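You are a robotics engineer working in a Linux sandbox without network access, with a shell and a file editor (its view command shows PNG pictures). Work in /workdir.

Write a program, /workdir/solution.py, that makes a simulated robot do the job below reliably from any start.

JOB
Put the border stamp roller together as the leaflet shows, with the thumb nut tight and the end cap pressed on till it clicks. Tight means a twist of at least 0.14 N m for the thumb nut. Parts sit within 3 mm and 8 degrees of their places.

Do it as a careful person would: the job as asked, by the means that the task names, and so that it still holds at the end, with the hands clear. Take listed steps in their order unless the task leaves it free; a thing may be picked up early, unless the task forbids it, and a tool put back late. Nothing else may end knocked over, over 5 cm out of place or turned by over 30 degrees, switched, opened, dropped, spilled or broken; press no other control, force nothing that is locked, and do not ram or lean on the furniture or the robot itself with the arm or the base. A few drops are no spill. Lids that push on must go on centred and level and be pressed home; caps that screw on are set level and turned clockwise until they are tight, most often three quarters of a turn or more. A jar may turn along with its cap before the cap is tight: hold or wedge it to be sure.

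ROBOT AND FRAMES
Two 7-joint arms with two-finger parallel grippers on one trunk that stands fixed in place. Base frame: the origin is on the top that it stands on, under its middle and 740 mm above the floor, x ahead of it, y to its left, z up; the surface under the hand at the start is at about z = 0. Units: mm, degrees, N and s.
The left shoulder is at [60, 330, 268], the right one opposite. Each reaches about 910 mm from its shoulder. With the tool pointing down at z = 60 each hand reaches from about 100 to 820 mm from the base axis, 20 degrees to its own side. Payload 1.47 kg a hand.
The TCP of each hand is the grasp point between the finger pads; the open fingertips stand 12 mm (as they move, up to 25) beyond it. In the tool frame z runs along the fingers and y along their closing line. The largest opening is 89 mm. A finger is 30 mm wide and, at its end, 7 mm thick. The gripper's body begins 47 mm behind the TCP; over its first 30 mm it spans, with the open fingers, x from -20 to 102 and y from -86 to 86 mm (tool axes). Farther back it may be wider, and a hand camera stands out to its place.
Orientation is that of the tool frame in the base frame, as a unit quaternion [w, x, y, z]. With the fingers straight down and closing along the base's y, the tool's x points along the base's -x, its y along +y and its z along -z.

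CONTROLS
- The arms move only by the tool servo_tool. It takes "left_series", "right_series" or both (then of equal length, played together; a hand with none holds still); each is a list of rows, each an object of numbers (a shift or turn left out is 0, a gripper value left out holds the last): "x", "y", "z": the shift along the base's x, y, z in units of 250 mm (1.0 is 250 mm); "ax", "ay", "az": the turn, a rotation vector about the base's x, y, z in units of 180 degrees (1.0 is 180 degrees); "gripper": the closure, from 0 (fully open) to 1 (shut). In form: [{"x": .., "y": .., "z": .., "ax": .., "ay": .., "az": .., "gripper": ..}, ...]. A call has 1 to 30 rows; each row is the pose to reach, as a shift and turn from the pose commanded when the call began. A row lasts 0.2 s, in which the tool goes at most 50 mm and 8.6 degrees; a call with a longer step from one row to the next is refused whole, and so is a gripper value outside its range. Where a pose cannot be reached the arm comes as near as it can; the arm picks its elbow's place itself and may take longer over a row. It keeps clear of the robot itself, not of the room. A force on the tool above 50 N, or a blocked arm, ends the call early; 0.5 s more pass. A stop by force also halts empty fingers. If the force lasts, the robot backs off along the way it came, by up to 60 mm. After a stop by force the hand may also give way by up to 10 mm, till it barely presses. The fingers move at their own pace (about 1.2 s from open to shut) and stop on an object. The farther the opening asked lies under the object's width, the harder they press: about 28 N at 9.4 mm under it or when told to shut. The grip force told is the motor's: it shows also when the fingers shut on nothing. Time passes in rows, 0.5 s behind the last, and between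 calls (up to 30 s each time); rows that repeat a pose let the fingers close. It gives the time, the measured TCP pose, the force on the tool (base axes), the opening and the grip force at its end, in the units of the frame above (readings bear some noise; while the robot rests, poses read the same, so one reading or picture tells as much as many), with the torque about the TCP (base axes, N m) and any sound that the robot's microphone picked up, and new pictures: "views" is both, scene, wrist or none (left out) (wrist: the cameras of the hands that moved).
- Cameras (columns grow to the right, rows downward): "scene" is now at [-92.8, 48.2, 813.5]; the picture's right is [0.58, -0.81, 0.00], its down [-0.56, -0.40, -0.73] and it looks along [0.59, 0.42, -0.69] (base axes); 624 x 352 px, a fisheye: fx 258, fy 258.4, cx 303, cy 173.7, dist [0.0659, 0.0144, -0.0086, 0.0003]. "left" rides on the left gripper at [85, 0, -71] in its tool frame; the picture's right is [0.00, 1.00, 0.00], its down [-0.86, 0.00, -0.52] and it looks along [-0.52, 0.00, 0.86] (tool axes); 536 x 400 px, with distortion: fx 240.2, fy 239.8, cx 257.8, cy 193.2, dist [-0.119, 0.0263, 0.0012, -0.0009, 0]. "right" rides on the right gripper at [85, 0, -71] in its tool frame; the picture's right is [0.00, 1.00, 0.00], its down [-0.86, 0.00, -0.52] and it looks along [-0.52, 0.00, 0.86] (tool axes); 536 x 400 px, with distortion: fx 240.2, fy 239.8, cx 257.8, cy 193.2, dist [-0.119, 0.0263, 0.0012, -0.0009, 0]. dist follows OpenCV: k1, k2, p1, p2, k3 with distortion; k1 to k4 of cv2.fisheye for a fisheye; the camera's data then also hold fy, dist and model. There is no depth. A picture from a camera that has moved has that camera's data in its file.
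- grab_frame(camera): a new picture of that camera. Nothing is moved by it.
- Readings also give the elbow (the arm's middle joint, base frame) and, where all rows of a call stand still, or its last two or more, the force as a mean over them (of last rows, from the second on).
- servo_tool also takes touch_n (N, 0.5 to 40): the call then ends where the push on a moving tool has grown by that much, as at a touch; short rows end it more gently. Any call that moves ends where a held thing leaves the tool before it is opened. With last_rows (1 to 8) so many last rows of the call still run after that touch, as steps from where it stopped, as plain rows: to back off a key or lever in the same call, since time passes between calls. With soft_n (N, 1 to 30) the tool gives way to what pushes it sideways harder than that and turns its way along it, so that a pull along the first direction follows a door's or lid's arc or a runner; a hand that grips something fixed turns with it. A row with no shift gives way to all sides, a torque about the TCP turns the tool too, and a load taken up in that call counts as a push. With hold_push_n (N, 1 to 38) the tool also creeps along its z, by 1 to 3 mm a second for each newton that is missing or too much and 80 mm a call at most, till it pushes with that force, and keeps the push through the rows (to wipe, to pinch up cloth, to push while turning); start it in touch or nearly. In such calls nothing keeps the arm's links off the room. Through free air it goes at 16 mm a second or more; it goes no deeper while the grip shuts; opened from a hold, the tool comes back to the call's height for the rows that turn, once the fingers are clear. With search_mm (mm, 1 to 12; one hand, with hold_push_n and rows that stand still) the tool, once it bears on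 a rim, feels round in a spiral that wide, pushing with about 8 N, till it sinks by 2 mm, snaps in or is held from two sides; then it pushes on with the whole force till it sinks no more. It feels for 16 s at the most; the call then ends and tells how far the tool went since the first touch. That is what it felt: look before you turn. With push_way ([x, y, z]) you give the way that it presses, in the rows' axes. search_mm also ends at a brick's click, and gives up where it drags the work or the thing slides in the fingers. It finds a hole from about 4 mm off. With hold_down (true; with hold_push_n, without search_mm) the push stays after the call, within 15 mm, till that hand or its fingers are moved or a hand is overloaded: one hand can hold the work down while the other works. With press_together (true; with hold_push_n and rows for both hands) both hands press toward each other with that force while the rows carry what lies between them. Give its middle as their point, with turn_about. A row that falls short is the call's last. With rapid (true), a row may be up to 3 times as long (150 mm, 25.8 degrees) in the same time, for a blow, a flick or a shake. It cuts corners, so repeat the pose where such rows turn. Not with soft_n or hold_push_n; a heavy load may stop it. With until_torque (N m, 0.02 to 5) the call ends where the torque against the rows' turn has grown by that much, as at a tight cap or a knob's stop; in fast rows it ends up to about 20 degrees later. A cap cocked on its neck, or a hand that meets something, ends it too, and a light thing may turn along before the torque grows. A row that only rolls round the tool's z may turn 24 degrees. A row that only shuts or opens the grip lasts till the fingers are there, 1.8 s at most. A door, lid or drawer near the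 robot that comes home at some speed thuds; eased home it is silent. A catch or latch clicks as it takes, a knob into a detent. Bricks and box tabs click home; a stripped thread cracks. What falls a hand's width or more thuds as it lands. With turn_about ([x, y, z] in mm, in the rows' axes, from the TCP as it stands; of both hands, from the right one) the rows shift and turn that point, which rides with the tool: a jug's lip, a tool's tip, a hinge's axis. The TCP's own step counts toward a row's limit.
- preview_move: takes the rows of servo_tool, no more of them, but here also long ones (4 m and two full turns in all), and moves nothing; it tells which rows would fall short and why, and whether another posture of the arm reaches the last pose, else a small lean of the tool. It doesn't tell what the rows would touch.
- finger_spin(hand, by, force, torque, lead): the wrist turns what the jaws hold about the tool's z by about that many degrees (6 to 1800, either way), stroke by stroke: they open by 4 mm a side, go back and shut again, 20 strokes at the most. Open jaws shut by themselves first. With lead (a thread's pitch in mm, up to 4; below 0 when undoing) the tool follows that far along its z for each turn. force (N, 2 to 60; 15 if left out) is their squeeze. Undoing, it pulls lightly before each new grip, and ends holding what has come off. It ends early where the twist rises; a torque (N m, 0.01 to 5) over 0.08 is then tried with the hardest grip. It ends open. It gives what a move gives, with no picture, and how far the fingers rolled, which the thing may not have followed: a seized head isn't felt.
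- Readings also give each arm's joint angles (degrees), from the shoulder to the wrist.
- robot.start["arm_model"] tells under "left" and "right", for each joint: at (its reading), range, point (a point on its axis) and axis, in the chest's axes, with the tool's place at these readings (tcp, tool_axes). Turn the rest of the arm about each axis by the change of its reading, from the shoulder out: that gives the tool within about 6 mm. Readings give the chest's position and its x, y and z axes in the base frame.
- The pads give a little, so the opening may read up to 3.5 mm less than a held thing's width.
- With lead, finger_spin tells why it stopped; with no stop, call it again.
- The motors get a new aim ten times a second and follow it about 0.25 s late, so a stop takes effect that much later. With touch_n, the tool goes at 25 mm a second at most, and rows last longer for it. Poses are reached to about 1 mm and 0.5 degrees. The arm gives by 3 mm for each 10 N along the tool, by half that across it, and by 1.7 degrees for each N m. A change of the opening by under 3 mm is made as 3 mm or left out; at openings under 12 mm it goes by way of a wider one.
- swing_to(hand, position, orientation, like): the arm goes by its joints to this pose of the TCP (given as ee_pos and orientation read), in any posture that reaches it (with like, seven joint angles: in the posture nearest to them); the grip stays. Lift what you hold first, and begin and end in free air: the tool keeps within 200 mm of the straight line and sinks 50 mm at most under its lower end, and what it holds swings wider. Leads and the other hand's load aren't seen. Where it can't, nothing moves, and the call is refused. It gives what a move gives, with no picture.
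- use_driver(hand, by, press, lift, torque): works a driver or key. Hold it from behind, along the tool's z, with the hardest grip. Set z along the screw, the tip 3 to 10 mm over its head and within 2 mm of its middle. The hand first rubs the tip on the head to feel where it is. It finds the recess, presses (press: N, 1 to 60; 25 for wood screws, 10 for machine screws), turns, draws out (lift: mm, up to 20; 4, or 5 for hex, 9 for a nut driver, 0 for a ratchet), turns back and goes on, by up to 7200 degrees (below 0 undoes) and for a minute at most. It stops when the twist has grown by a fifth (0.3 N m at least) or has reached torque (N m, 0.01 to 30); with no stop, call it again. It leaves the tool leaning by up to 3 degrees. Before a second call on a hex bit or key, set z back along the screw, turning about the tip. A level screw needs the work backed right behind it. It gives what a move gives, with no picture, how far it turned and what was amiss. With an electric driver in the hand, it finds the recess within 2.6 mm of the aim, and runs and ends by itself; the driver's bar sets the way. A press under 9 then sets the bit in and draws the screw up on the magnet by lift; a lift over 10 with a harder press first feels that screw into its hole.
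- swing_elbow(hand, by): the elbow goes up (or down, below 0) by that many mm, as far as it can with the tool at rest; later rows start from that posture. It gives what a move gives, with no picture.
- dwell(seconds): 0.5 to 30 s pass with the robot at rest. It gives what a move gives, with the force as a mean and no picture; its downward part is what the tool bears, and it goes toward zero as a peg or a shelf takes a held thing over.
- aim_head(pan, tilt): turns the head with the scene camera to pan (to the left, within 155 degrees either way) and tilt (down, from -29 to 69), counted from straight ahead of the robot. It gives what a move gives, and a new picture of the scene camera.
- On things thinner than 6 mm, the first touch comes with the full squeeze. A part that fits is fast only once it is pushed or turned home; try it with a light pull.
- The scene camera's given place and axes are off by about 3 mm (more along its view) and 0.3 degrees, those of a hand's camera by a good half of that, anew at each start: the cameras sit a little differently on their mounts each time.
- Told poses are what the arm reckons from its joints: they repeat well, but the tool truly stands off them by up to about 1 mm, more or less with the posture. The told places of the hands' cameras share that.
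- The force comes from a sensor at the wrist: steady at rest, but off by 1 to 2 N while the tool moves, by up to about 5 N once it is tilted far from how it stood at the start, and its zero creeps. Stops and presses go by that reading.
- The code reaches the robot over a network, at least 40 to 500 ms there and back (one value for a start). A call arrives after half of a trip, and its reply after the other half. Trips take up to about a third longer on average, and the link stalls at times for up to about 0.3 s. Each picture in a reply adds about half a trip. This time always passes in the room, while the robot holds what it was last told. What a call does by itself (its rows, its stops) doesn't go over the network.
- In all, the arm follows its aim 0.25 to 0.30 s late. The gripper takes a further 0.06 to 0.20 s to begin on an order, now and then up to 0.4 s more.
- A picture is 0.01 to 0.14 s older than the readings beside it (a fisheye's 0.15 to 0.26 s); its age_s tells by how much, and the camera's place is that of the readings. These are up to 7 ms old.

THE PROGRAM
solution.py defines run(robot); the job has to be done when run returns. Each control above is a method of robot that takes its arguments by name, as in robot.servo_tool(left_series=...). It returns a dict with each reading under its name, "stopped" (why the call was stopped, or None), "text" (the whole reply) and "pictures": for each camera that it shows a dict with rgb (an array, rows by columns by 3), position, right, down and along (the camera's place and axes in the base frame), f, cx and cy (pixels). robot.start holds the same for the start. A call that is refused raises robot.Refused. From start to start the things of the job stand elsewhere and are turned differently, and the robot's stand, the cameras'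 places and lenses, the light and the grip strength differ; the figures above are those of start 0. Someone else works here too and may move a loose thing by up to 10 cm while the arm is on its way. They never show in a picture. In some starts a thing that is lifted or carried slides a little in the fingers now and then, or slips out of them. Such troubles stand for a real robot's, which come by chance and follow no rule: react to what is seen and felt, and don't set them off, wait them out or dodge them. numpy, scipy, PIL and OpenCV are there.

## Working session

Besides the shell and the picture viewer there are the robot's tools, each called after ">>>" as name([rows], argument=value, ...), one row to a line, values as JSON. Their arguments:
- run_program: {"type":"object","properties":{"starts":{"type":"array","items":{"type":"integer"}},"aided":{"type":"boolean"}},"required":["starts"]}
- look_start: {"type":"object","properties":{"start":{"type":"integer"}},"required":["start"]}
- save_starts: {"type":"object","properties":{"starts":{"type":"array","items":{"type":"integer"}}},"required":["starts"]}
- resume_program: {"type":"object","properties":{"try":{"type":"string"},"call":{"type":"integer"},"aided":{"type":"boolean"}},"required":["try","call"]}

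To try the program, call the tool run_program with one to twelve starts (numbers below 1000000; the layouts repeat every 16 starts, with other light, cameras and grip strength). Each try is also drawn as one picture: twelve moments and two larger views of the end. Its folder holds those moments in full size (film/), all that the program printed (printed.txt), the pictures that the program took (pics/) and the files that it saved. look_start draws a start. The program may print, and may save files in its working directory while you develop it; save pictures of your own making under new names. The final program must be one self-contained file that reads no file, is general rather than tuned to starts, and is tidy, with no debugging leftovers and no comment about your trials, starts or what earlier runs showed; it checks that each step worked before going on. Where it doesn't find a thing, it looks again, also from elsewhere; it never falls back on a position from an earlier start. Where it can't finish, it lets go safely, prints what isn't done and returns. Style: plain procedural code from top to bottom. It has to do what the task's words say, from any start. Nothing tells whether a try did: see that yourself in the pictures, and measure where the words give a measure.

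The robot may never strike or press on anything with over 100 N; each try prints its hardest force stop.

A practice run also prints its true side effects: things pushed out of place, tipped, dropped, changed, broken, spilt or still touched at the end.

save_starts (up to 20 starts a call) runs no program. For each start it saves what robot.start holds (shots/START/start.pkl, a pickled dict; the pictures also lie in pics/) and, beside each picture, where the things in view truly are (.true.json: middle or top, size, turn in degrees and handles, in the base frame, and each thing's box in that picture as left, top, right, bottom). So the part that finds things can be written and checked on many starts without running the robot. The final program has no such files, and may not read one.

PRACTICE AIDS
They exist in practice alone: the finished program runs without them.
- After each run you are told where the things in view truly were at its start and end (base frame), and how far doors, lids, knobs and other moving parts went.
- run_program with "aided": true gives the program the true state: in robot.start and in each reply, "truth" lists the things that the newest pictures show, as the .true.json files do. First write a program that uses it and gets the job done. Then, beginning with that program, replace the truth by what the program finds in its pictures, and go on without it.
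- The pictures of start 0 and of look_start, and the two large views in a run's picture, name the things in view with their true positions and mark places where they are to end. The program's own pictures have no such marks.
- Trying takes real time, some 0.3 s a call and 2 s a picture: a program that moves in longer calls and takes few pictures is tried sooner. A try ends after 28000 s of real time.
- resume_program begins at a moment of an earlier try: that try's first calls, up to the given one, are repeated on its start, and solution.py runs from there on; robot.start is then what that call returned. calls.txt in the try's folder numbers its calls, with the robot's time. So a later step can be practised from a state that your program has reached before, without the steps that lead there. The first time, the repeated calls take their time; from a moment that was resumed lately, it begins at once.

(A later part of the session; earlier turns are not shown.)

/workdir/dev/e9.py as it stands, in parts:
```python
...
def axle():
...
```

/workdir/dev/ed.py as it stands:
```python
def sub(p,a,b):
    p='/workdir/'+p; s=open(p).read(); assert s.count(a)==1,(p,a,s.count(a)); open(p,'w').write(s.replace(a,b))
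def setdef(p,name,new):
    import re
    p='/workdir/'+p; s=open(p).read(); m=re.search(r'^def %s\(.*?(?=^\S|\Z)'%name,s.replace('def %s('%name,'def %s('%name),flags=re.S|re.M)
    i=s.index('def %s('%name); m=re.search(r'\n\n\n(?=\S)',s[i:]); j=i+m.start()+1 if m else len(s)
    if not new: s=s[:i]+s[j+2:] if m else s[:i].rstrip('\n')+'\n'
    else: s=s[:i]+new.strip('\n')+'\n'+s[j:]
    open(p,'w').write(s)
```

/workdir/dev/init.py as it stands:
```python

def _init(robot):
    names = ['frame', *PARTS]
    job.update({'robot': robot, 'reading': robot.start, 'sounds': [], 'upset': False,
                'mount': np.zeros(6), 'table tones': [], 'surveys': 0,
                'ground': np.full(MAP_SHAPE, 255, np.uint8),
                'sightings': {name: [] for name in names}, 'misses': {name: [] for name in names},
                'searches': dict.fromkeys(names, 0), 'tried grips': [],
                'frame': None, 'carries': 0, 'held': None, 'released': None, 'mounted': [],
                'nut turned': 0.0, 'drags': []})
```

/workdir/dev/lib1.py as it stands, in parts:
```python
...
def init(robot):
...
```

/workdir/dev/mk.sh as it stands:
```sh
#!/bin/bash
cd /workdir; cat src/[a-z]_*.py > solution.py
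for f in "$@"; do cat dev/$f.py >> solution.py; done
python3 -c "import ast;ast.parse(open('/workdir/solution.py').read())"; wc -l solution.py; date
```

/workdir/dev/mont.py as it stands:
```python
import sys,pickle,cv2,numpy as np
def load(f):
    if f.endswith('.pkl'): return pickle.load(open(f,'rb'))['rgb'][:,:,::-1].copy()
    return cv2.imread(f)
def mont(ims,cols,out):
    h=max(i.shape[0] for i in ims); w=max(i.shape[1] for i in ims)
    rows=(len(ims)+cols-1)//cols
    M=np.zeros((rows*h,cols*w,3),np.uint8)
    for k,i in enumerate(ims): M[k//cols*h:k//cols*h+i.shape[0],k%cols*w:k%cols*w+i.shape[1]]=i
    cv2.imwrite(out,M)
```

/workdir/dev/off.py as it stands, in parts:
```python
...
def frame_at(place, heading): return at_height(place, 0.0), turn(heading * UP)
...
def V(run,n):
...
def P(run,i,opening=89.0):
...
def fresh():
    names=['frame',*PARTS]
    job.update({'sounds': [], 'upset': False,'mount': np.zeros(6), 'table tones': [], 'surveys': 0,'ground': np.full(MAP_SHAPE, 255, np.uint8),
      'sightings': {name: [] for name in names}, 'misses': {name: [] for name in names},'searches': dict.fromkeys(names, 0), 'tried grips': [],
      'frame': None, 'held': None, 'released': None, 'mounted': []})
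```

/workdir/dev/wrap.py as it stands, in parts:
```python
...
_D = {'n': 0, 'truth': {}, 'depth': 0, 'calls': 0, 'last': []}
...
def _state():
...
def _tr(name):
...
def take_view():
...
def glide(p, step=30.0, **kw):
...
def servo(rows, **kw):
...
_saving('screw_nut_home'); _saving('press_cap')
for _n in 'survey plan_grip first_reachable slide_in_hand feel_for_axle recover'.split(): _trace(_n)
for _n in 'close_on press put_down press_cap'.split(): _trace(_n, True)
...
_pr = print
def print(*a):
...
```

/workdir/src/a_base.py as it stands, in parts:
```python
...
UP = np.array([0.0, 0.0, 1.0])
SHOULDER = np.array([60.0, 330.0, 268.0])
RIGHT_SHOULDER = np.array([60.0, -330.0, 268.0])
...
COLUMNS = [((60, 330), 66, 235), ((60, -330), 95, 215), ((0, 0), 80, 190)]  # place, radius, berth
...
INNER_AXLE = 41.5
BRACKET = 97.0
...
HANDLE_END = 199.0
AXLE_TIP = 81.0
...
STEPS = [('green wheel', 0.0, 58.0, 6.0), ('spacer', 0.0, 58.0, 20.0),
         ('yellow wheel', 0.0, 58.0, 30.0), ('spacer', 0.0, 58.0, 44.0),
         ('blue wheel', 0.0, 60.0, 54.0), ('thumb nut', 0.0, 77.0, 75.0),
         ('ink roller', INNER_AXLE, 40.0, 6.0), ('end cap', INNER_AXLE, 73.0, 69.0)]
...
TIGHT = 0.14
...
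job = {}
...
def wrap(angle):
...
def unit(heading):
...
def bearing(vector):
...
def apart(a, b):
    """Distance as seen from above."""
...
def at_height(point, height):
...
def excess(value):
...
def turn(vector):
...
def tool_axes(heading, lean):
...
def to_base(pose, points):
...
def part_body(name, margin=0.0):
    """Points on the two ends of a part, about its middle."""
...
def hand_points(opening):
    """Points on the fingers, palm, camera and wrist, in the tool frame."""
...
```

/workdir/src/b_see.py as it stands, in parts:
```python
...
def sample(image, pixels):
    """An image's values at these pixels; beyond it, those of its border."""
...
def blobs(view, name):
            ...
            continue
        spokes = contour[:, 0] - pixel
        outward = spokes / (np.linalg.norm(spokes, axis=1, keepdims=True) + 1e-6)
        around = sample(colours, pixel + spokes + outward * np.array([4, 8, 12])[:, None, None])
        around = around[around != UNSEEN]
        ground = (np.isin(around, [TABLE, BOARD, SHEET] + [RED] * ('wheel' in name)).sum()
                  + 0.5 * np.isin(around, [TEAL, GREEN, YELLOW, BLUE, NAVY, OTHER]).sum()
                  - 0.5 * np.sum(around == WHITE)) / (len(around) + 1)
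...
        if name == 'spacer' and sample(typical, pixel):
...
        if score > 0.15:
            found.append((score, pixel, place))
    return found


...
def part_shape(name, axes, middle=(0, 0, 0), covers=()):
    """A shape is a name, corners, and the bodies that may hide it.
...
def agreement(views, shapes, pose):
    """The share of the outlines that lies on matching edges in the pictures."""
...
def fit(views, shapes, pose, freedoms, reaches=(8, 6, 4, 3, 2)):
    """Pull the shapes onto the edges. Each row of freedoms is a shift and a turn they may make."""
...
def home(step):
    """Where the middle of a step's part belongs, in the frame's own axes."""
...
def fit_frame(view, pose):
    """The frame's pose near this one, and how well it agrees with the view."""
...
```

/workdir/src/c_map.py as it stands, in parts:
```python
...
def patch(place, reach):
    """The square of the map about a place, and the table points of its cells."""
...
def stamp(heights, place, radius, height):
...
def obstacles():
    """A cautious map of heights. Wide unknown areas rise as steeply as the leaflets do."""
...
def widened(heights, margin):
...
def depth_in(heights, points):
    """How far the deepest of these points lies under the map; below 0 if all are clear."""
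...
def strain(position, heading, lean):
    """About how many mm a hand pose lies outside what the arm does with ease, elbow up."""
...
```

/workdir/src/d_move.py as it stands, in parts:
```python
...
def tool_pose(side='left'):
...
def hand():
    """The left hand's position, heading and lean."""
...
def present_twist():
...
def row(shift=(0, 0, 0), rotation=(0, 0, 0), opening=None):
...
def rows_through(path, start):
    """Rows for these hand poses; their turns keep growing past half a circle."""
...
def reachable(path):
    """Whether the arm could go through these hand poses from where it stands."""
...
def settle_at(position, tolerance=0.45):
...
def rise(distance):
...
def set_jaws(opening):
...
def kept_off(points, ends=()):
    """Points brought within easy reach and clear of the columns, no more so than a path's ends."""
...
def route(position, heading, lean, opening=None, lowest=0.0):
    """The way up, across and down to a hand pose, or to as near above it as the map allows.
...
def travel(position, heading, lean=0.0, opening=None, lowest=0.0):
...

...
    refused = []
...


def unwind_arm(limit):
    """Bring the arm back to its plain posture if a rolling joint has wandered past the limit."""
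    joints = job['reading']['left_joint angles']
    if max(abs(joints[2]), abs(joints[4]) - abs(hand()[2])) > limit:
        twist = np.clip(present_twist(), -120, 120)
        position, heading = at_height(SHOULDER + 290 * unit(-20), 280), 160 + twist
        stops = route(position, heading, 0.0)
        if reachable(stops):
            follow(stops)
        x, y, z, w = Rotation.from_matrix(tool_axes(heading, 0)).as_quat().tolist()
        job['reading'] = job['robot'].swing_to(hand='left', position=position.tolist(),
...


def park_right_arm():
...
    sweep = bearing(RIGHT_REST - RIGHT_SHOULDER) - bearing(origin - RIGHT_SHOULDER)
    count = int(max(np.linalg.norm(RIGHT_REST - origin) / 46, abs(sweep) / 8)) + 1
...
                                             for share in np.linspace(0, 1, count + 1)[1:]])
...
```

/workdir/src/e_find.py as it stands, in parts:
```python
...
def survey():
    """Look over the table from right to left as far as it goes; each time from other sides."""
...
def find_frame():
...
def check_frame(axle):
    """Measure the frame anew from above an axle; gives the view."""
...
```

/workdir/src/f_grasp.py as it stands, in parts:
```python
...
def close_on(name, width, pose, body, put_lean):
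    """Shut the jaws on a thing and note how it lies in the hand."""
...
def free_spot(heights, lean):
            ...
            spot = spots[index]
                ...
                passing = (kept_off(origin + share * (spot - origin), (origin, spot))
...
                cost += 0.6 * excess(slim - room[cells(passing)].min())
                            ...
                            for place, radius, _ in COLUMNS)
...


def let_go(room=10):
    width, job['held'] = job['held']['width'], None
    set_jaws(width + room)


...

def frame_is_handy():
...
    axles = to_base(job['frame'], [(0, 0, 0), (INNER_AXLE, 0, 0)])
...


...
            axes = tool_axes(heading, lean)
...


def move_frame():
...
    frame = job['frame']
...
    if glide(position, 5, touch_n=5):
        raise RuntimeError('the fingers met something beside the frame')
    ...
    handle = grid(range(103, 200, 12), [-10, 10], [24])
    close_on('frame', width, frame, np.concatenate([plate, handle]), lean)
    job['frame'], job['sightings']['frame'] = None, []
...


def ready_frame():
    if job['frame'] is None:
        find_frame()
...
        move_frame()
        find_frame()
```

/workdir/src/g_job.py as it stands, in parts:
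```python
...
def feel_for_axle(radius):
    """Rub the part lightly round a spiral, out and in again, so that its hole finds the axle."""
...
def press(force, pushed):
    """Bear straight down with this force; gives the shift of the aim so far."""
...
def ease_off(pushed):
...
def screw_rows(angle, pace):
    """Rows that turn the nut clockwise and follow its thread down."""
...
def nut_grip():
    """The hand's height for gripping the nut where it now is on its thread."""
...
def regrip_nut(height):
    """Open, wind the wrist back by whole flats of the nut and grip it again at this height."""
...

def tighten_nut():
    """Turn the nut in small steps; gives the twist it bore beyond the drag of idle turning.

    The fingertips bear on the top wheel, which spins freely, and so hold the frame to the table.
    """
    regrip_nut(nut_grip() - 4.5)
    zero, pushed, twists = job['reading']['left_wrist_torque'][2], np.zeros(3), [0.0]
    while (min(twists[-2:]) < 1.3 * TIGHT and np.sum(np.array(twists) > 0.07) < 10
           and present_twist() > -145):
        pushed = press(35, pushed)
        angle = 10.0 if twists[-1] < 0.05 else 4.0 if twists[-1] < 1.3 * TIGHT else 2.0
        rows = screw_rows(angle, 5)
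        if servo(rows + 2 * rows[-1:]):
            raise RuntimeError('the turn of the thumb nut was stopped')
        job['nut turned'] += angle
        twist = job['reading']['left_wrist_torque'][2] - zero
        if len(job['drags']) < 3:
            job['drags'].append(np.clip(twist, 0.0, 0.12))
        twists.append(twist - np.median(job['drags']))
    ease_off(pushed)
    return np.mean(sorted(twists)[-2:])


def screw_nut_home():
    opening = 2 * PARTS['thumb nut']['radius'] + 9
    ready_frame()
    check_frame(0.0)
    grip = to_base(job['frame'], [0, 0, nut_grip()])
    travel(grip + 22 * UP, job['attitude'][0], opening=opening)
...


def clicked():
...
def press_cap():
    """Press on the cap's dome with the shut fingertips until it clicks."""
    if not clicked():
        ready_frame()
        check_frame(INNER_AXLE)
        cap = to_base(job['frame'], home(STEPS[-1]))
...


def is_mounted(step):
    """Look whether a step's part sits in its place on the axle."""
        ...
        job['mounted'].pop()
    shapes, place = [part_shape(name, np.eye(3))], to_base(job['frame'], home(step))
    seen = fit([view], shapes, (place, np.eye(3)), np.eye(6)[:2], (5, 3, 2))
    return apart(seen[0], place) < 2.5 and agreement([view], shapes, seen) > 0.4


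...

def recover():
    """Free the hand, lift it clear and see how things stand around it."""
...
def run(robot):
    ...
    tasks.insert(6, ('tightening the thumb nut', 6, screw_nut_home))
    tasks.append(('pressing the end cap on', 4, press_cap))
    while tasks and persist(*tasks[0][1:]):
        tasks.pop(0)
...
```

>>> resume_program(try="026_start2006", call=590)

```text
start 2006: the program ran to its end; ended at 791 s after 68 calls; force stops 0; side effects: none; picture: runs/035_start2006/film.png
truly, at the start (base frame, mm): roller frame middle [207.0, -51.0, 40.0], turned 176.0 degrees; green stamp wheel middle [225.0, 152.0, 7.0], turned -43.0 degrees; spacer middle [409.0, 140.0, 5.0], turned -4.0 degrees; yellow stamp wheel middle [444.0, 66.0, 7.0], turned -83.0 degrees; spacer middle [236.0, -177.0, 5.0], turned -152.0 degrees; blue stamp wheel middle [331.0, 94.0, 7.0], turned 105.0 degrees; ink roller middle [318.0, 18.0, 31.0], turned 82.0 degrees; thumb nut middle [414.0, -95.0, 14.0], turned 5.0 degrees; end cap middle [201.0, -226.0, 9.0], turned -38.0 degrees; project board middle [337.0, -450.0, 6.0], turned -90.0 degrees; peg board middle [368.0, -169.0, 18.0], turned -89.0 degrees; leaflet middle [631.0, 30.0, 133.0], turned -90.0 degrees; leaflet middle [631.0, -570.0, 133.0], turned -90.0 degrees
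truly, at the end (base frame, mm): roller frame middle [264.0, -107.0, 40.0], turned 177.0 degrees; green stamp wheel middle [175.0, -102.0, 13.0], turned -106.0 degrees; yellow stamp wheel middle [175.0, -102.0, 37.0], turned -159.0 degrees; blue stamp wheel middle [175.0, -103.0, 61.0], turned -26.0 degrees; ink roller middle [216.0, -104.0, 37.0], turned 148.0 degrees; thumb nut middle [175.0, -102.0, 77.0], turned 44.0 degrees; end cap middle [201.0, -226.0, 9.0], turned -38.0 degrees; peg board middle [368.0, -169.0, 18.0], turned -89.0 degrees; project board middle [337.0, -450.0, 6.0], turned -90.0 degrees
-150 [310.5, -690.1, 429.2] [-142.7, -20.0, 69.8, 87.4, 18.8, 99.4, 109.1] [156.0, -318.9, 549.9]
    [[1, 1, 0, 1, 1], [1, 1, 0, 1, 0]]
-110 [309.7, -690.0, 429.9] [-108.2, -7.0, 48.3, 88.4, 5.1, 96.2, 120.6] [97.8, -341.2, 562.9]
    [[1, 1, 0, 1, 1], [1, 1, 0, 1, 0]]
-55 [309.8, -689.8, 429.8] [-57.7, -4.5, 2.3, 88.6, 0.1, 95.8, 124.8] [76.9, -353.1, 564.0]
    [[0, 0, 0, 1, 1], [0, 0, 0, 0, 0]]
0 [310.2, -690.0, 430.2] [-2.8, -6.8, -47.8, 88.3, -5.1, 96.2, 129.3] [59.0, -369.0, 563.1]
    [[1, 1, 0, 1, 0], [1, 1, 0, 1, 0]]
40 [310.0, -689.8, 430.4] [24.9, 33.8, -112.2, 86.0, 32.2, 105.7, 98.1] [213.0, -312.0, 523.0]
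    [[1, 1, 0, 1, 0], [1, 1, 0, 1, 0]]
80 [309.9, -689.6, 429.5] [70.4, 7.3, -130.7, 88.6, 5.7, 96.1, 120.2] [98.9, -340.1, 563.0]
    [[1, 1, 0, 1, 1], [1, 1, 0, 1, 0]]
```

```bash
cd /workdir && cat > /tmp/e.py <<'E'
exec(open('dev/ed.py').read())
A,B,C,D,E_,F,G=['src/'+n+'.py' for n in 'a_base b_see c_map d_move e_find f_grasp g_job'.split()]
sub(A,"RIGHT_REST = np.array([250.0, -520.0, 340.0])","RIGHT_REST = np.array([310.0, -690.0, 430.0])")
sub(A,"BRACKET = 97.0\n","BRACKET = 97.0\nTHICKNESS = {0.0: 8.0, INNER_AXLE: 6.0, BRACKET: 22.0}\n")
setdef(D,'park_right_arm','''
def park_right_arm():
    """Take the right arm aside, with its elbow up and its shoulder's bulge off the work."""
    robot, origin = job['robot'], tool_pose('right')[0]
    sweep = bearing(RIGHT_REST - RIGHT_SHOULDER) - bearing(origin - RIGHT_SHOULDER)
    count = int(max(np.linalg.norm(RIGHT_REST - origin) / 46, abs(sweep) / 8)) + 1
    reading = robot.servo_tool(right_series=[row(share * (RIGHT_REST - origin), share * sweep * UP)
                                             for share in np.linspace(0, 1, count + 1)[1:]])
    joints = list(reading['right_joint angles'])
    shoulder = [70, 7, -131] if joints[0] > -20 else [-110, -7, 49]
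    job['reading'] = robot.swing_to(hand='right', position=reading['right_ee_pos'],
                                    orientation=reading['right_orientation'],
                                    like=shoulder + joints[3:])
''')
sub(D,'''def unwind_arm(limit):''','''def first_reachable(options, lift):
    """Of options (cost, position, heading, lean, ...), the cheapest that the hand can sink to."""
    refused = []
    for option in sorted(options, key=lambda option: option[0]):
        position, heading, lean = option[1:4]
        if all(apart(position, other[1]) + abs(wrap(heading - other[2])) + 4 * abs(lean - other[3]) > 60
               for other in refused):
            stops = route(position + lift * UP, heading, lean)
            if reachable(stops + [np.append(position, stops[-1][3:])]):
                return option
            refused.append(option)
    raise RuntimeError('the arm cannot reach any place that would do')


def unwind_arm(limit):'''.replace("""        if all(apart(position, other[1]) + abs(wrap(heading - other[2])) + 4 * abs(lean - other[3]) > 60
               for other in refused):""","""        if all(apart(position, other[1]) + abs(wrap(heading - other[2]))
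               + 4 * abs(lean - other[3]) > 60 for other in refused):"""))
s=open(F).read(); i=s.index("            options.append((cost, spot, heading))"); j=s.index("\n\ndef let_go")
open(F,'w').write(s[:i]+"""            options.append((cost, spot, heading, lean))
    return first_reachable(options, 16)[1:3]
"""+s[j:])
sub(F,"""                           + np.outer(spine[:, 0], unit(old_heading + share * total)))""","""                           + spine @ turn((old_heading + share * total) * UP).T)""")
setdef(F,'frame_is_handy','''
def frame_is_handy():
    """Whether the arm can work on the frame where it stands; a laden frame gets some leeway."""
    axles, leeway = to_base(job['frame'], [(0, 0, 0), (INNER_AXLE, 0, 0)]), 25 * bool(job['mounted'])
    return (apart(kept_off(axles), axles).max() < 1 + leeway
            and apart(axles, SHOULDER).max() < 580 + leeway
            and obstacles()[patch(axles[0], 90 - leeway / 2)[0]].max() < 110)


def frame_grips():
    """Ways to hold the frame: by its bracket or, at some cost, by a bare axle."""
    frame, heights = job['frame'], widened(obstacles(), 8)
    holds = [(0, BRACKET, 33, (0, 180), range(-42, 19, 6))]
    holds += [(80, axle, 45, range(0, 360, 15), range(-54, 31, 12)) for axle in (0.0, INNER_AXLE)
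              if all(step[1] != axle for step in job['mounted'])]
    for base, x, height, swings, leans in holds:
        body = hand_points(THICKNESS[x] + 22)
        for heading, lean in itertools.product(bearing(frame[1][:, 0]) + np.array(swings), leans):
            axes = tool_axes(heading, lean)
            position = to_base(frame, [x, 0, height]) - 8 * axes[:, 2]
            depth = depth_in(heights, to_base((position, axes), body[body[:, 2] < -25]))
            cost = base + 4 * strain(position, heading, lean) + 4 * excess(4 + depth)
            yield cost + 0.3 * abs(lean), position, heading, lean, THICKNESS[x]
'''.replace("""    axles, leeway = to_base(job['frame'], [(0, 0, 0), (INNER_AXLE, 0, 0)]), 25 * bool(job['mounted'])
""","""    axles = to_base(job['frame'], [(0, 0, 0), (INNER_AXLE, 0, 0)])
    leeway = 25 if job['mounted'] else 0
"""))
s=open(F).read(); i=s.index('    """Carry the frame by its bracket'); j=s.index("    if glide(position, 5, touch_n=5):")
open(F,'w').write(s[:i]+'''    """Carry the frame to where the arm can work on it."""
    frame = job['frame']
    _, position, heading, lean, width = first_reachable(frame_grips(), 50)
    travel(position + 50 * UP, heading, lean, opening=width + 22)
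    settle_at(at_height(position, hand()[0][2]), 1.5)
'''+s[j:])
sub(F,"close_on('frame', 22.0,","close_on('frame', width,")
setdef(F,'ready_frame','''
def ready_frame():
    if job['frame'] is None:
        find_frame()
    while job['carries'] < 5 and not frame_is_handy():
        job['carries'] += 1
        move_frame()
        find_frame()
''')
sub(G,"""'frame': None, 'held': None, 'released'""","""'frame': None, 'carries': 0, 'held': None, 'released'""")
sub('dev/init.py',"""'frame': None, 'held': None, 'released'""","""'frame': None, 'carries': 0, 'held': None, 'released'""")
sub(G,"""    check_frame(0.0)
    grip = ""","""    ready_frame()
    check_frame(0.0)
    grip = """)
sub(G,"""    if not clicked():
        check_frame(INNER_AXLE)""","""    if not clicked():
        ready_frame()
        check_frame(INNER_AXLE)""")
sub(B,"""        if name == 'spacer' and sample(typical, pixel):
            score *= 0.75
""","""        if name == 'spacer' and sample(typical, pixel):
            score *= 0.25 + 0.55 * np.mean(sample(colours, inner) == WHITE)
""")
sub(B,"""        within = sample(typical, pixel + spokes * np.array([0.55, 0.75])[:, None, None])
        score = (ground * within.mean() ** 0.5 * cv2.contourArea(contour) / moments['m00']
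                 * min(1.0, size / 0.7, 1.6 / size))
""","""        inner = pixel + spokes * np.array([0.55, 0.75])[:, None, None]
        score = (ground * sample(typical, inner).mean() ** 0.5 * min(1.0, size / 0.7, 1.6 / size)
                 * cv2.contourArea(contour) / moments['m00'])
""")
sub('dev/wrap.py',"'survey plan_grip free_spot","'survey plan_grip first_reachable")
E
python3 /tmp/e.py && cat > dev/exp2.py <<'E'

def _T(tag):
    take_view()
    _pr(tag, _state()[:70], ' | '.join('%s %s y%.0f t%.0f' % (t['name'][:5], t['centre'], t['yaw'], t.get('tilt', 0)) for t in _D['last'] if t['name'][:3] in ('rol', 'ink', 'end')))
def _alt(robot):
    _init(robot)
    job['reading'] = robot.dwell(seconds=0.5); job['attitude'] = (hand()[1], 0.0)
    set_jaws(44); rise(25)
    ax = unit(hand()[1])
    servo([row(rotation=-ax * a) for a in (7, 14, 21, 28)])
    p, R = tool_pose(); _pr(R[:, 2])
    tip = np.array([311.0, 121.7, 64.0]) - 25 * R[:, 2]
    servo([row((tip - 25 * R[:, 2] - p) * s) for s in (0.5, 1, 1)])
    servo([row(25 * R[:, 2] * s) for s in np.linspace(0, 1, 8)[1:]], touch_n=3); _T('down')
    set_jaws(0); _T('shut'); job['reading'] = robot.dwell(seconds=5); _T('5s')
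    set_jaws(44); servo([row(-35 * R[:, 2] * s) for s in np.linspace(0, 1, 4)[1:]]); _T('up')
E
dev/mk.sh wrap init exp2
```

```text
1655 solution.py
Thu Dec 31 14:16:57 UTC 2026
```

>>> resume_program(try="027_start2010", call=344, aided=true)

```text
start 2010: the program ran to its end; ended at 424 s after 14 calls; force stops 0; side effects: none; picture: runs/036_start2010/film.png
truly, at the start (base frame, mm): roller frame middle [319.0, 169.0, 40.0], turned -94.0 degrees; green stamp wheel middle [440.0, 224.0, 7.0], turned -146.0 degrees; spacer middle [208.0, -85.0, 5.0], turned 82.0 degrees; yellow stamp wheel middle [285.0, 383.0, 7.0], turned 64.0 degrees; spacer middle [437.0, -77.0, 15.0], turned 75.0 degrees; blue stamp wheel middle [224.0, 53.0, 7.0], turned 7.0 degrees; ink roller middle [404.0, -136.0, 31.0], turned 31.0 degrees; thumb nut middle [396.0, 128.0, 9.0], turned 159.0 degrees; end cap middle [481.0, 25.0, 9.0], turned -86.0 degrees; leaflet middle [631.0, 130.0, 133.0], turned -90.0 degrees; project board middle [337.0, -350.0, 6.0], turned -90.0 degrees; peg board middle [359.0, -37.0, 18.0], turned -90.0 degrees; leaflet middle [631.0, -470.0, 133.0], turned -90.0 degrees
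truly, at the end (base frame, mm): roller frame middle [366.0, 168.0, 40.0], turned -97.0 degrees; green stamp wheel middle [355.0, 79.0, 13.0], turned -173.0 degrees; yellow stamp wheel middle [355.0, 80.0, 37.0], turned -7.0 degrees; blue stamp wheel middle [355.0, 79.0, 61.0], turned -83.0 degrees; ink roller middle [354.0, 119.0, 37.0], turned 40.0 degrees; thumb nut middle [355.0, 79.0, 77.0], turned 155.0 degrees; end cap middle [360.0, 120.0, 79.0], turned 179.0 degrees; peg board middle [359.0, -37.0, 18.0], turned -90.0 degrees; leaflet middle [631.0, 130.0, 133.0], turned -90.0 degrees; project board middle [337.0, -350.0, 6.0], turned -90.0 degrees
[ 0.46 -0.05 -0.88]
down ([299.5 122.8 86.5] 83.73 0.05) F[0.2 0.1 -0.1] Tz-0.02 w44.0 J[13, -2 rolle [321.0, 170.0, 40.0] y-97 t0 | ink r [310.0, 121.0, 37.0] y40 t0 | end c [316.0, 122.0, 79.0] y-95 t0
shut ([300.9 119.5 91.3] 83.60 -0.11) F[-2.9 -0.6 12.6] Tz0.12 w30.0 J[15,  rolle [327.0, 169.0, 44.0] y-98 t10 | ink r [316.0, 120.0, 39.0] y39 t9 | end c [314.0, 122.0, 81.0] y-112 t17
5s ([300.9 120.7 90.4] 83.58 -0.07) F[-1.1 -0.2 8.6] Tz0.02 w17.6 J[14, - rolle [335.0, 170.0, 47.0] y-97 t34 | ink r [326.0, 121.0, 40.0] y44 t34 | end c [308.0, 125.0, 78.0] y-115 t28
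up ([283.6 124.7 117.7] 83.59 -0.10) F[0.3 -0.1 -0.5] Tz-0.01 w44.4 J[29, rolle [366.0, 168.0, 40.0] y-97 t0 | ink r [354.0, 119.0, 37.0] y40 t0 | end c [360.0, 120.0, 79.0] y179 t0
```

```bash
cd /workdir && cat > dev/exp2.py <<'E'

def _off():
    take_view(); T = {t['name'][:3]: t for t in _D['last']}
    return round(float(apart(np.array(T['rol']['centre']) + 47.5 * unit(T['rol']['yaw']), T['ink']['centre'])), 1)
def _alt(robot):
    _init(robot)
    job['reading'] = robot.dwell(seconds=0.5); job['attitude'] = (hand()[1], 0.0)
    z0 = hand()[0][2] - 89; _off(); _off()
    glide(at_height(hand()[0], z0 + 69.5), 4, touch_n=3); _off(); feel_for_axle(1.8); p = hand()[0]
    for depth in (72.0, 69.0):
        out = []
        for k in range(25):
            glide(at_height(p, z0 + depth), 4, touch_n=3); out.append(_off()); glide(p)
        _pr(depth, out)
E
dev/mk.sh wrap init exp2
```

```text
1653 solution.py
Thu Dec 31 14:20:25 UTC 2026
```

>>> resume_program(try="026_start2010", call=334, aided=true)

```text
start 2010: the program ran to its end; ended at 517 s after 163 calls; force stops 0; side effects: roller cap is still touched; picture: runs/037_start2010/film.png
truly, at the start (base frame, mm): roller frame middle [319.0, 169.0, 40.0], turned -94.0 degrees; green stamp wheel middle [440.0, 224.0, 7.0], turned -146.0 degrees; spacer middle [208.0, -85.0, 5.0], turned 82.0 degrees; yellow stamp wheel middle [285.0, 383.0, 7.0], turned 64.0 degrees; spacer middle [437.0, -77.0, 15.0], turned 75.0 degrees; blue stamp wheel middle [224.0, 53.0, 7.0], turned 7.0 degrees; ink roller middle [404.0, -136.0, 31.0], turned 31.0 degrees; thumb nut middle [396.0, 128.0, 9.0], turned 159.0 degrees; end cap middle [481.0, 25.0, 9.0], turned -86.0 degrees; leaflet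 middle [631.0, 130.0, 133.0], turned -90.0 degrees; project board middle [337.0, -350.0, 6.0], turned -90.0 degrees; peg board middle [359.0, -37.0, 18.0], turned -90.0 degrees; leaflet middle [631.0, -470.0, 133.0], turned -90.0 degrees
truly, at the end (base frame, mm): roller frame middle [322.0, 170.0, 40.0], turned -97.0 degrees; green stamp wheel middle [311.0, 82.0, 13.0], turned -165.0 degrees; yellow stamp wheel middle [311.0, 82.0, 37.0], turned 5.0 degrees; blue stamp wheel middle [311.0, 81.0, 61.0], turned -65.0 degrees; ink roller middle [315.0, 122.0, 37.0], turned 39.0 degrees; thumb nut middle [311.0, 81.0, 77.0], turned 154.0 degrees; end cap middle [315.0, 122.0, 87.0], turned -96.0 degrees; peg board middle [359.0, -37.0, 18.0], turned -90.0 degrees; leaflet middle [631.0, 130.0, 133.0], turned -90.0 degrees; project board middle [337.0, -350.0, 6.0], turned -90.0 degrees
72.0 [0.3, 0.9, 0.9, 0.9, 0.9, 0.9, 0.9, 0.9, 0.9, 0.9, 0.3, 0.3, 0.3, 0.3, 0.9, 0.9, 0.9, 0.9, 0.9, 0.3, 0.3, 0.3, 0.3, 0.3, 0.3]
69.0 [0.3, 0.3, 0.3, 0.9, 0.3, 0.9, 1.2, 0.9, 1.2, 1.2, 1.5, 0.9, 0.9, 0.9, 0.9, 0.9, 0.9, 1.5, 0.9, 0.9, 0.9, 0.9, 0.9, 0.9, 0.9]
```

```bash
cd /workdir && cat > /tmp/e.py <<'E'
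exec(open('dev/ed.py').read())
G='src/g_job.py'
sub(G,'''def recover():''','''def inspect():
    for step in STEPS[-2:]:
        if not is_mounted(step):
            raise RuntimeError(f'the {step[0]} is not centred on its axle')


def recover():''')
sub(G,"""    tasks.append(('pressing the end cap on', 4, press_cap))
""","""    tasks += [('pressing the end cap on', 6, press_cap), ('passing the last check', 2, inspect)]
""")
setdef(G,'tighten_nut','''
def tighten_nut():
    """Turn the nut in small steps; gives the twist it bore beyond the drag of idle turning.

    The fingertips bear on the top wheel, which spins freely, and so hold the frame to the table;
    they bear harder if the twist is slow to grow, as it is when the frame turns along.
    """
    regrip_nut(nut_grip() - 4.5)
    zero, pushed = job['reading']['left_wrist_torque'][2], np.zeros(3)
    twists, stiff_steps = [0.0], 0
    while min(twists[-2:]) < 1.3 * TIGHT and stiff_steps < 11 and present_twist() > -145:
        force = 35 if stiff_steps < 6 else 42
        pushed = press(force, pushed)
        angle = 10.0 if twists[-1] < 0.05 else 4.0 if twists[-1] < 1.3 * TIGHT else 2.0
        rows = screw_rows(angle, 5)
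        if servo(rows + 2 * rows[-1:]):
            raise RuntimeError('the turn of the thumb nut was stopped')
        job['nut turned'] += angle
        twist = job['reading']['left_wrist_torque'][2] - zero
        if len(job['drags']) < 3:
            job['drags'].append(np.clip(twist, 0.0, 0.12) / force)
        twists.append(twist - force * np.median(job['drags']))
        stiff_steps += twists[-1] > 0.07
    ease_off(pushed)
    return np.mean(sorted(twists)[-2:])
''')
E
python3 /tmp/e.py && cat > dev/exp2.py <<'E'

def _alt(robot):
    _init(robot)
    job['reading'] = robot.dwell(seconds=0.5); job['attitude'] = (hand()[1], 0.0)
    job['mounted'] = STEPS[:7]
    park_right_arm(); _pr(job['reading']['right_joint angles']); survey(); find_frame(); check_frame(0.0)
    stamp(job['ground'], (250, -100), 130, 20)
    global vacate, travel
    vacate = lambda *a: None
    tr = travel
    def travel(*a, **k):
        tr(*a, **k); take_view(); _pr(_state()[:60], _tr('frame'))
    move_frame(); find_frame()
E
dev/mk.sh wrap init exp2
```

```text
1661 solution.py
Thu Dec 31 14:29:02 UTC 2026
```

>>> resume_program(try="026_start2006", call=590, aided=true)

```text
start 2006: the program ran to its end; ended at 824 s after 48 calls; force stops 0; side effects: none; picture: runs/038_start2006/film.png
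truly, at the start (base frame, mm): roller frame middle [207.0, -51.0, 40.0], turned 176.0 degrees; green stamp wheel middle [225.0, 152.0, 7.0], turned -43.0 degrees; spacer middle [409.0, 140.0, 5.0], turned -4.0 degrees; yellow stamp wheel middle [444.0, 66.0, 7.0], turned -83.0 degrees; spacer middle [236.0, -177.0, 5.0], turned -152.0 degrees; blue stamp wheel middle [331.0, 94.0, 7.0], turned 105.0 degrees; ink roller middle [318.0, 18.0, 31.0], turned 82.0 degrees; thumb nut middle [414.0, -95.0, 14.0], turned 5.0 degrees; end cap middle [201.0, -226.0, 9.0], turned -38.0 degrees; project board middle [337.0, -450.0, 6.0], turned -90.0 degrees; peg board middle [368.0, -169.0, 18.0], turned -89.0 degrees; leaflet middle [631.0, 30.0, 133.0], turned -90.0 degrees; leaflet middle [631.0, -570.0, 133.0], turned -90.0 degrees
truly, at the end (base frame, mm): roller frame middle [419.0, 152.0, 40.0], turned 57.0 degrees; green stamp wheel middle [467.0, 226.0, 13.0], turned 135.0 degrees; yellow stamp wheel middle [467.0, 227.0, 37.0], turned 81.0 degrees; blue stamp wheel middle [467.0, 227.0, 61.0], turned -146.0 degrees; ink roller middle [445.0, 192.0, 37.0], turned 29.0 degrees; thumb nut middle [467.0, 227.0, 77.0], turned -75.0 degrees; end cap middle [201.0, -226.0, 9.0], turned -38.0 degrees; leaflet middle [631.0, 30.0, 133.0], turned -90.0 degrees; peg board middle [368.0, -169.0, 18.0], turned -89.0 degrees
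[-103.5, -5.7, 44.5, 87.9, 4.1, 96.4, 173.2]
([270.4 -109.8 90.5] -3.32 -0.23) F[0.0 0.1 0.1] Tz0.01 w43. T[264, -107, 40] y177 t0ax[175.1 -102.3]
([414.5 145.4 56.8] -123.18 -0.20) F[-0.2 0.1 -0.5] Tz0.04 w T[420, 155, 54] y57 t7ax[468.5 229.6]
([427.6 164.0 172.1] -123.54 -0.35) F[-0.3 0.0 0.1] Tz0.01 w T[419, 152, 40] y57 t0ax[467.5 226.6]
```

```bash
cd /workdir && dev/mk.sh wrap
```

```text
1638 solution.py
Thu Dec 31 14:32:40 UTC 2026
```

>>> resume_program(try="026_start2003", call=47, aided=true)

```text
start 2003: the program ran to its end; ended at 731 s after 428 calls; force stops 0; side effects: none; picture: runs/039_start2003/film.png
truly, at the start (base frame, mm): roller frame middle [231.0, 255.0, 40.0], turned -125.0 degrees; green stamp wheel middle [423.0, 227.0, 7.0], turned -131.0 degrees; yellow stamp wheel middle [437.0, 394.0, 7.0], turned -167.0 degrees; spacer middle [249.0, -155.0, 5.0], turned -143.0 degrees; blue stamp wheel middle [462.0, -61.0, 7.0], turned -166.0 degrees; ink roller middle [489.0, 26.0, 31.0], turned 46.0 degrees; thumb nut middle [328.0, 26.0, 19.0], turned 27.0 degrees; end cap middle [330.0, 71.0, 19.0], turned 109.0 degrees; leaflet middle [633.0, 111.0, 133.0], turned -90.0 degrees; peg board middle [256.0, 60.0, 18.0], turned -101.0 degrees
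truly, at the end (base frame, mm): roller frame middle [295.0, 261.0, 40.0], turned -70.0 degrees; green stamp wheel middle [326.0, 177.0, 13.0], turned 163.0 degrees; yellow stamp wheel middle [326.0, 177.0, 37.0], turned 112.0 degrees; blue stamp wheel middle [325.0, 177.0, 61.0], turned 137.0 degrees; ink roller middle [312.0, 216.0, 37.0], turned 49.0 degrees; thumb nut middle [326.0, 177.0, 77.0], turned 38.0 degrees; end cap middle [311.0, 216.0, 78.0], turned 147.0 degrees; peg board middle [256.0, 60.0, 18.0], turned -101.0 degrees; leaflet middle [633.0, 111.0, 133.0], turned -90.0 degrees
The thumb nut bore a twist of 0.21 N m.
Setback: the ink roller is not centred on its axle.
Setback: the ink roller is not centred on its axle.
Not done: passing the last check.
```

```bash
cd /workdir/dev && grep -A7 -m1 "first_reachable\|PREVIEW.*short" ../runs/039_start2003/log.txt | cut -c1-230; cat > /tmp/t.py <<'E'
import sys; sys.path.insert(0,'/workdir/dev'); exec(open('/workdir/dev/off.py').read())
def ev(v,fr,step,mounted,cov):
    covers=[part_body(o[0],1.0)+home(o)-home(step) for o in mounted if o!=step] if cov else []
    shapes,place=[part_shape(step[0],fr[1],covers=covers)],to_base(fr,home(step))
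    seen=fit([v],shapes,(place,fr[1]),np.eye(6)[:2],(5,3,2))
    return '%.1f/%.2f'%(apart(seen[0],place),agreement([v],shapes,seen))
for r in sorted(glob.glob('/workdir/runs/025_*')+glob.glob('/workdir/runs/039_*')):
    L=open(r+'/log.txt').read(); n=int(re.findall(r'fit_frame \(V(\d+)[^\n]*\n[^\n]*is_mounted \(\((?:end cap|ink)',L)[-1])
    v=V(os.path.basename(r),n); fr=fit_frame(v,job['frame'])[0]
    print(r[-8:],n,ev(v,fr,STEPS[6],STEPS,0),ev(v,fr,STEPS[6],STEPS,1),ev(v,fr,STEPS[7],STEPS,0))
fresh(); job['mounted']=STEPS
for i in (60,62,63):
    v=P('026_start2010',i); fr=fit_frame(v,frame_at((310,81),82))[0]; print(i,ev(v,fr,STEPS[6],STEPS,0),ev(v,fr,STEPS[6],STEPS,1),ev(v,fr,STEPS[7],STEPS,0))
E
python3 /tmp/t.py
```

```text
 118.1 #40 first_reachable (<generator object frame_grips at 0x7f7950c33ba0> 50)  -> (89.00 [105.5 203.5 51.9] 104.02 30 8.00)   
 130.0 #44 touch-glide [105.5 203.5 51.9] False  ([105.0 203.7 51.4] -255.88 30.13) F[-0.2 0.2 0.8] Tz-0.04 w29.4 J[12, -44, 72, 167, 38, 72, -36]
 131.8 #45 close_on (frame 8.00 ([104.5 207.4 0.0] R<x59.0 t0@0>) arr 30)  -> None ([105.1 203.7 51.5] -255.87 29.97) F[0.5 0.2 1.2] Tz-0.01 w8.0 J[12, -44, 72, 167, 38, 72, -36]  
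 131.8 #46   first_reachable (((17.39 [295.0 175.0 51.5] -255.87 30) (19.96 [310.0 160.0 51.5] -255.87 30) (20.54 [340.0 355.0 51.5] -255.87 30) (21.08 [280.0 175.0 51.5] -255.87 30) (21.19 [340.0 370.0 51.5] -255.87 30) (21.88 [3
 139.5 #49   touch-glide [325.0 175.0 51.0] True  ([324.1 175.3 51.9] -210.46 29.54) F[0.4 -0.2 0.7] Tz0.00 w8.0 J[-79, -34, 108, 134, 30, 71, -26]
 142.9 #51 put_down ()  -> None ([324.2 175.8 111.9] -210.96 29.71) F[-0.2 0.3 0.2] Tz0.03 w22.4 J[-68, -28, 95, 132, 23, 79, -22]  
 148.1 #55 fit_frame (V13 ([324.2 175.2 0.0] R<x116.0 t0@0>))  -> (([322.0 176.8 0.0] R<x114.8 t0@0>) 0.90)  T[285, 257, 40] y-65 t0ax[322.6 176.3] 
 153.4 #61 fit_part ((V14 V15) green wheel [424.4 227.2 14.4])  -> (([423.0 227.3 7.0] R<x-1.4 t0@0>) 0.93)  T[423, 227, 7] y-131 t0 
_start75 93 0.3/0.37 0.3/0.87 1.1/0.88
_start78 74 0.2/0.43 0.2/1.00 0.8/0.88
_start80 77 0.1/0.35 0.2/0.83 0.6/0.83
_start81 67 0.5/0.37 0.5/0.94 0.5/0.92
_start82 65 0.6/0.38 0.6/1.00 0.2/0.90
_start83 68 0.5/0.39 0.4/0.95 0.6/0.97
_start85 68 1.1/0.35 1.1/0.95 0.4/0.99
_start86 83 0.9/0.35 1.0/0.89 0.1/0.88
_start89 64 0.8/0.38 0.9/1.00 0.6/1.00
_start90 73 0.4/0.38 0.4/0.90 0.6/0.87
_start93 75 0.5/0.38 0.5/0.89 0.2/0.78
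_start95 67 0.4/0.37 0.4/0.95 0.4/0.91
tart2003 74 0.5/0.37 0.6/0.96 0.1/0.81
60 1.0/0.64 0.7/0.98 0.0/0.00
62 9.3/0.07 0.0/0.00 3.0/0.66
63 7.8/0.00 0.0/0.00 3.0/0.66
```

```bash
cd /workdir && cat > /tmp/e.py <<'E'
exec(open('dev/ed.py').read())
G='src/g_job.py'
sub(G,"""    shapes, place = [part_shape(name, np.eye(3))], to_base(job['frame'], home(step))
""","""    covers = [part_body(later[0], 1.0) + home(later) - home(step)
              for later in job['mounted'][STEPS.index(step) + 1:]]
    shapes, place = [part_shape(name, np.eye(3), covers=covers)], to_base(job['frame'], home(step))
""")
E
python3 /tmp/e.py && cat > dev/drop.py <<'E'

_rng = None
_fo = follow
def follow(path, **kw):
    global _rng
    if _rng is None:
        _rng = np.random.default_rng(int(abs(sum(job['robot'].start['left_ee_pos'] + job['robot'].start['right_ee_pos'])) * 10))
        _D['drops'] = ['thumb nut', 'end cap', str(_rng.choice(['green wheel', 'yellow wheel', 'blue wheel', 'spacer', 'ink roller']))]
    h = job['held']
    if h and h['name'] in _D['drops'] and not kw and len(path) >= 2 and _rng.random() < 0.6:
        _D['drops'].remove(h['name'])
        piece = path[:21]; k = int(_rng.integers(len(piece)))
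        rows = rows_through(piece[:k + 3], tool_pose())
        for r in rows[k:]: r['gripper'] = 1 - (h['width'] + 14) / 89
        job['held'] = None; servo(rows)
        raise RuntimeError(f"TEST DROP of the {h['name']}")
    return _fo(path, **kw)
E
dev/mk.sh wrap drop
```

```text
1657 solution.py
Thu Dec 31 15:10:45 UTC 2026
```

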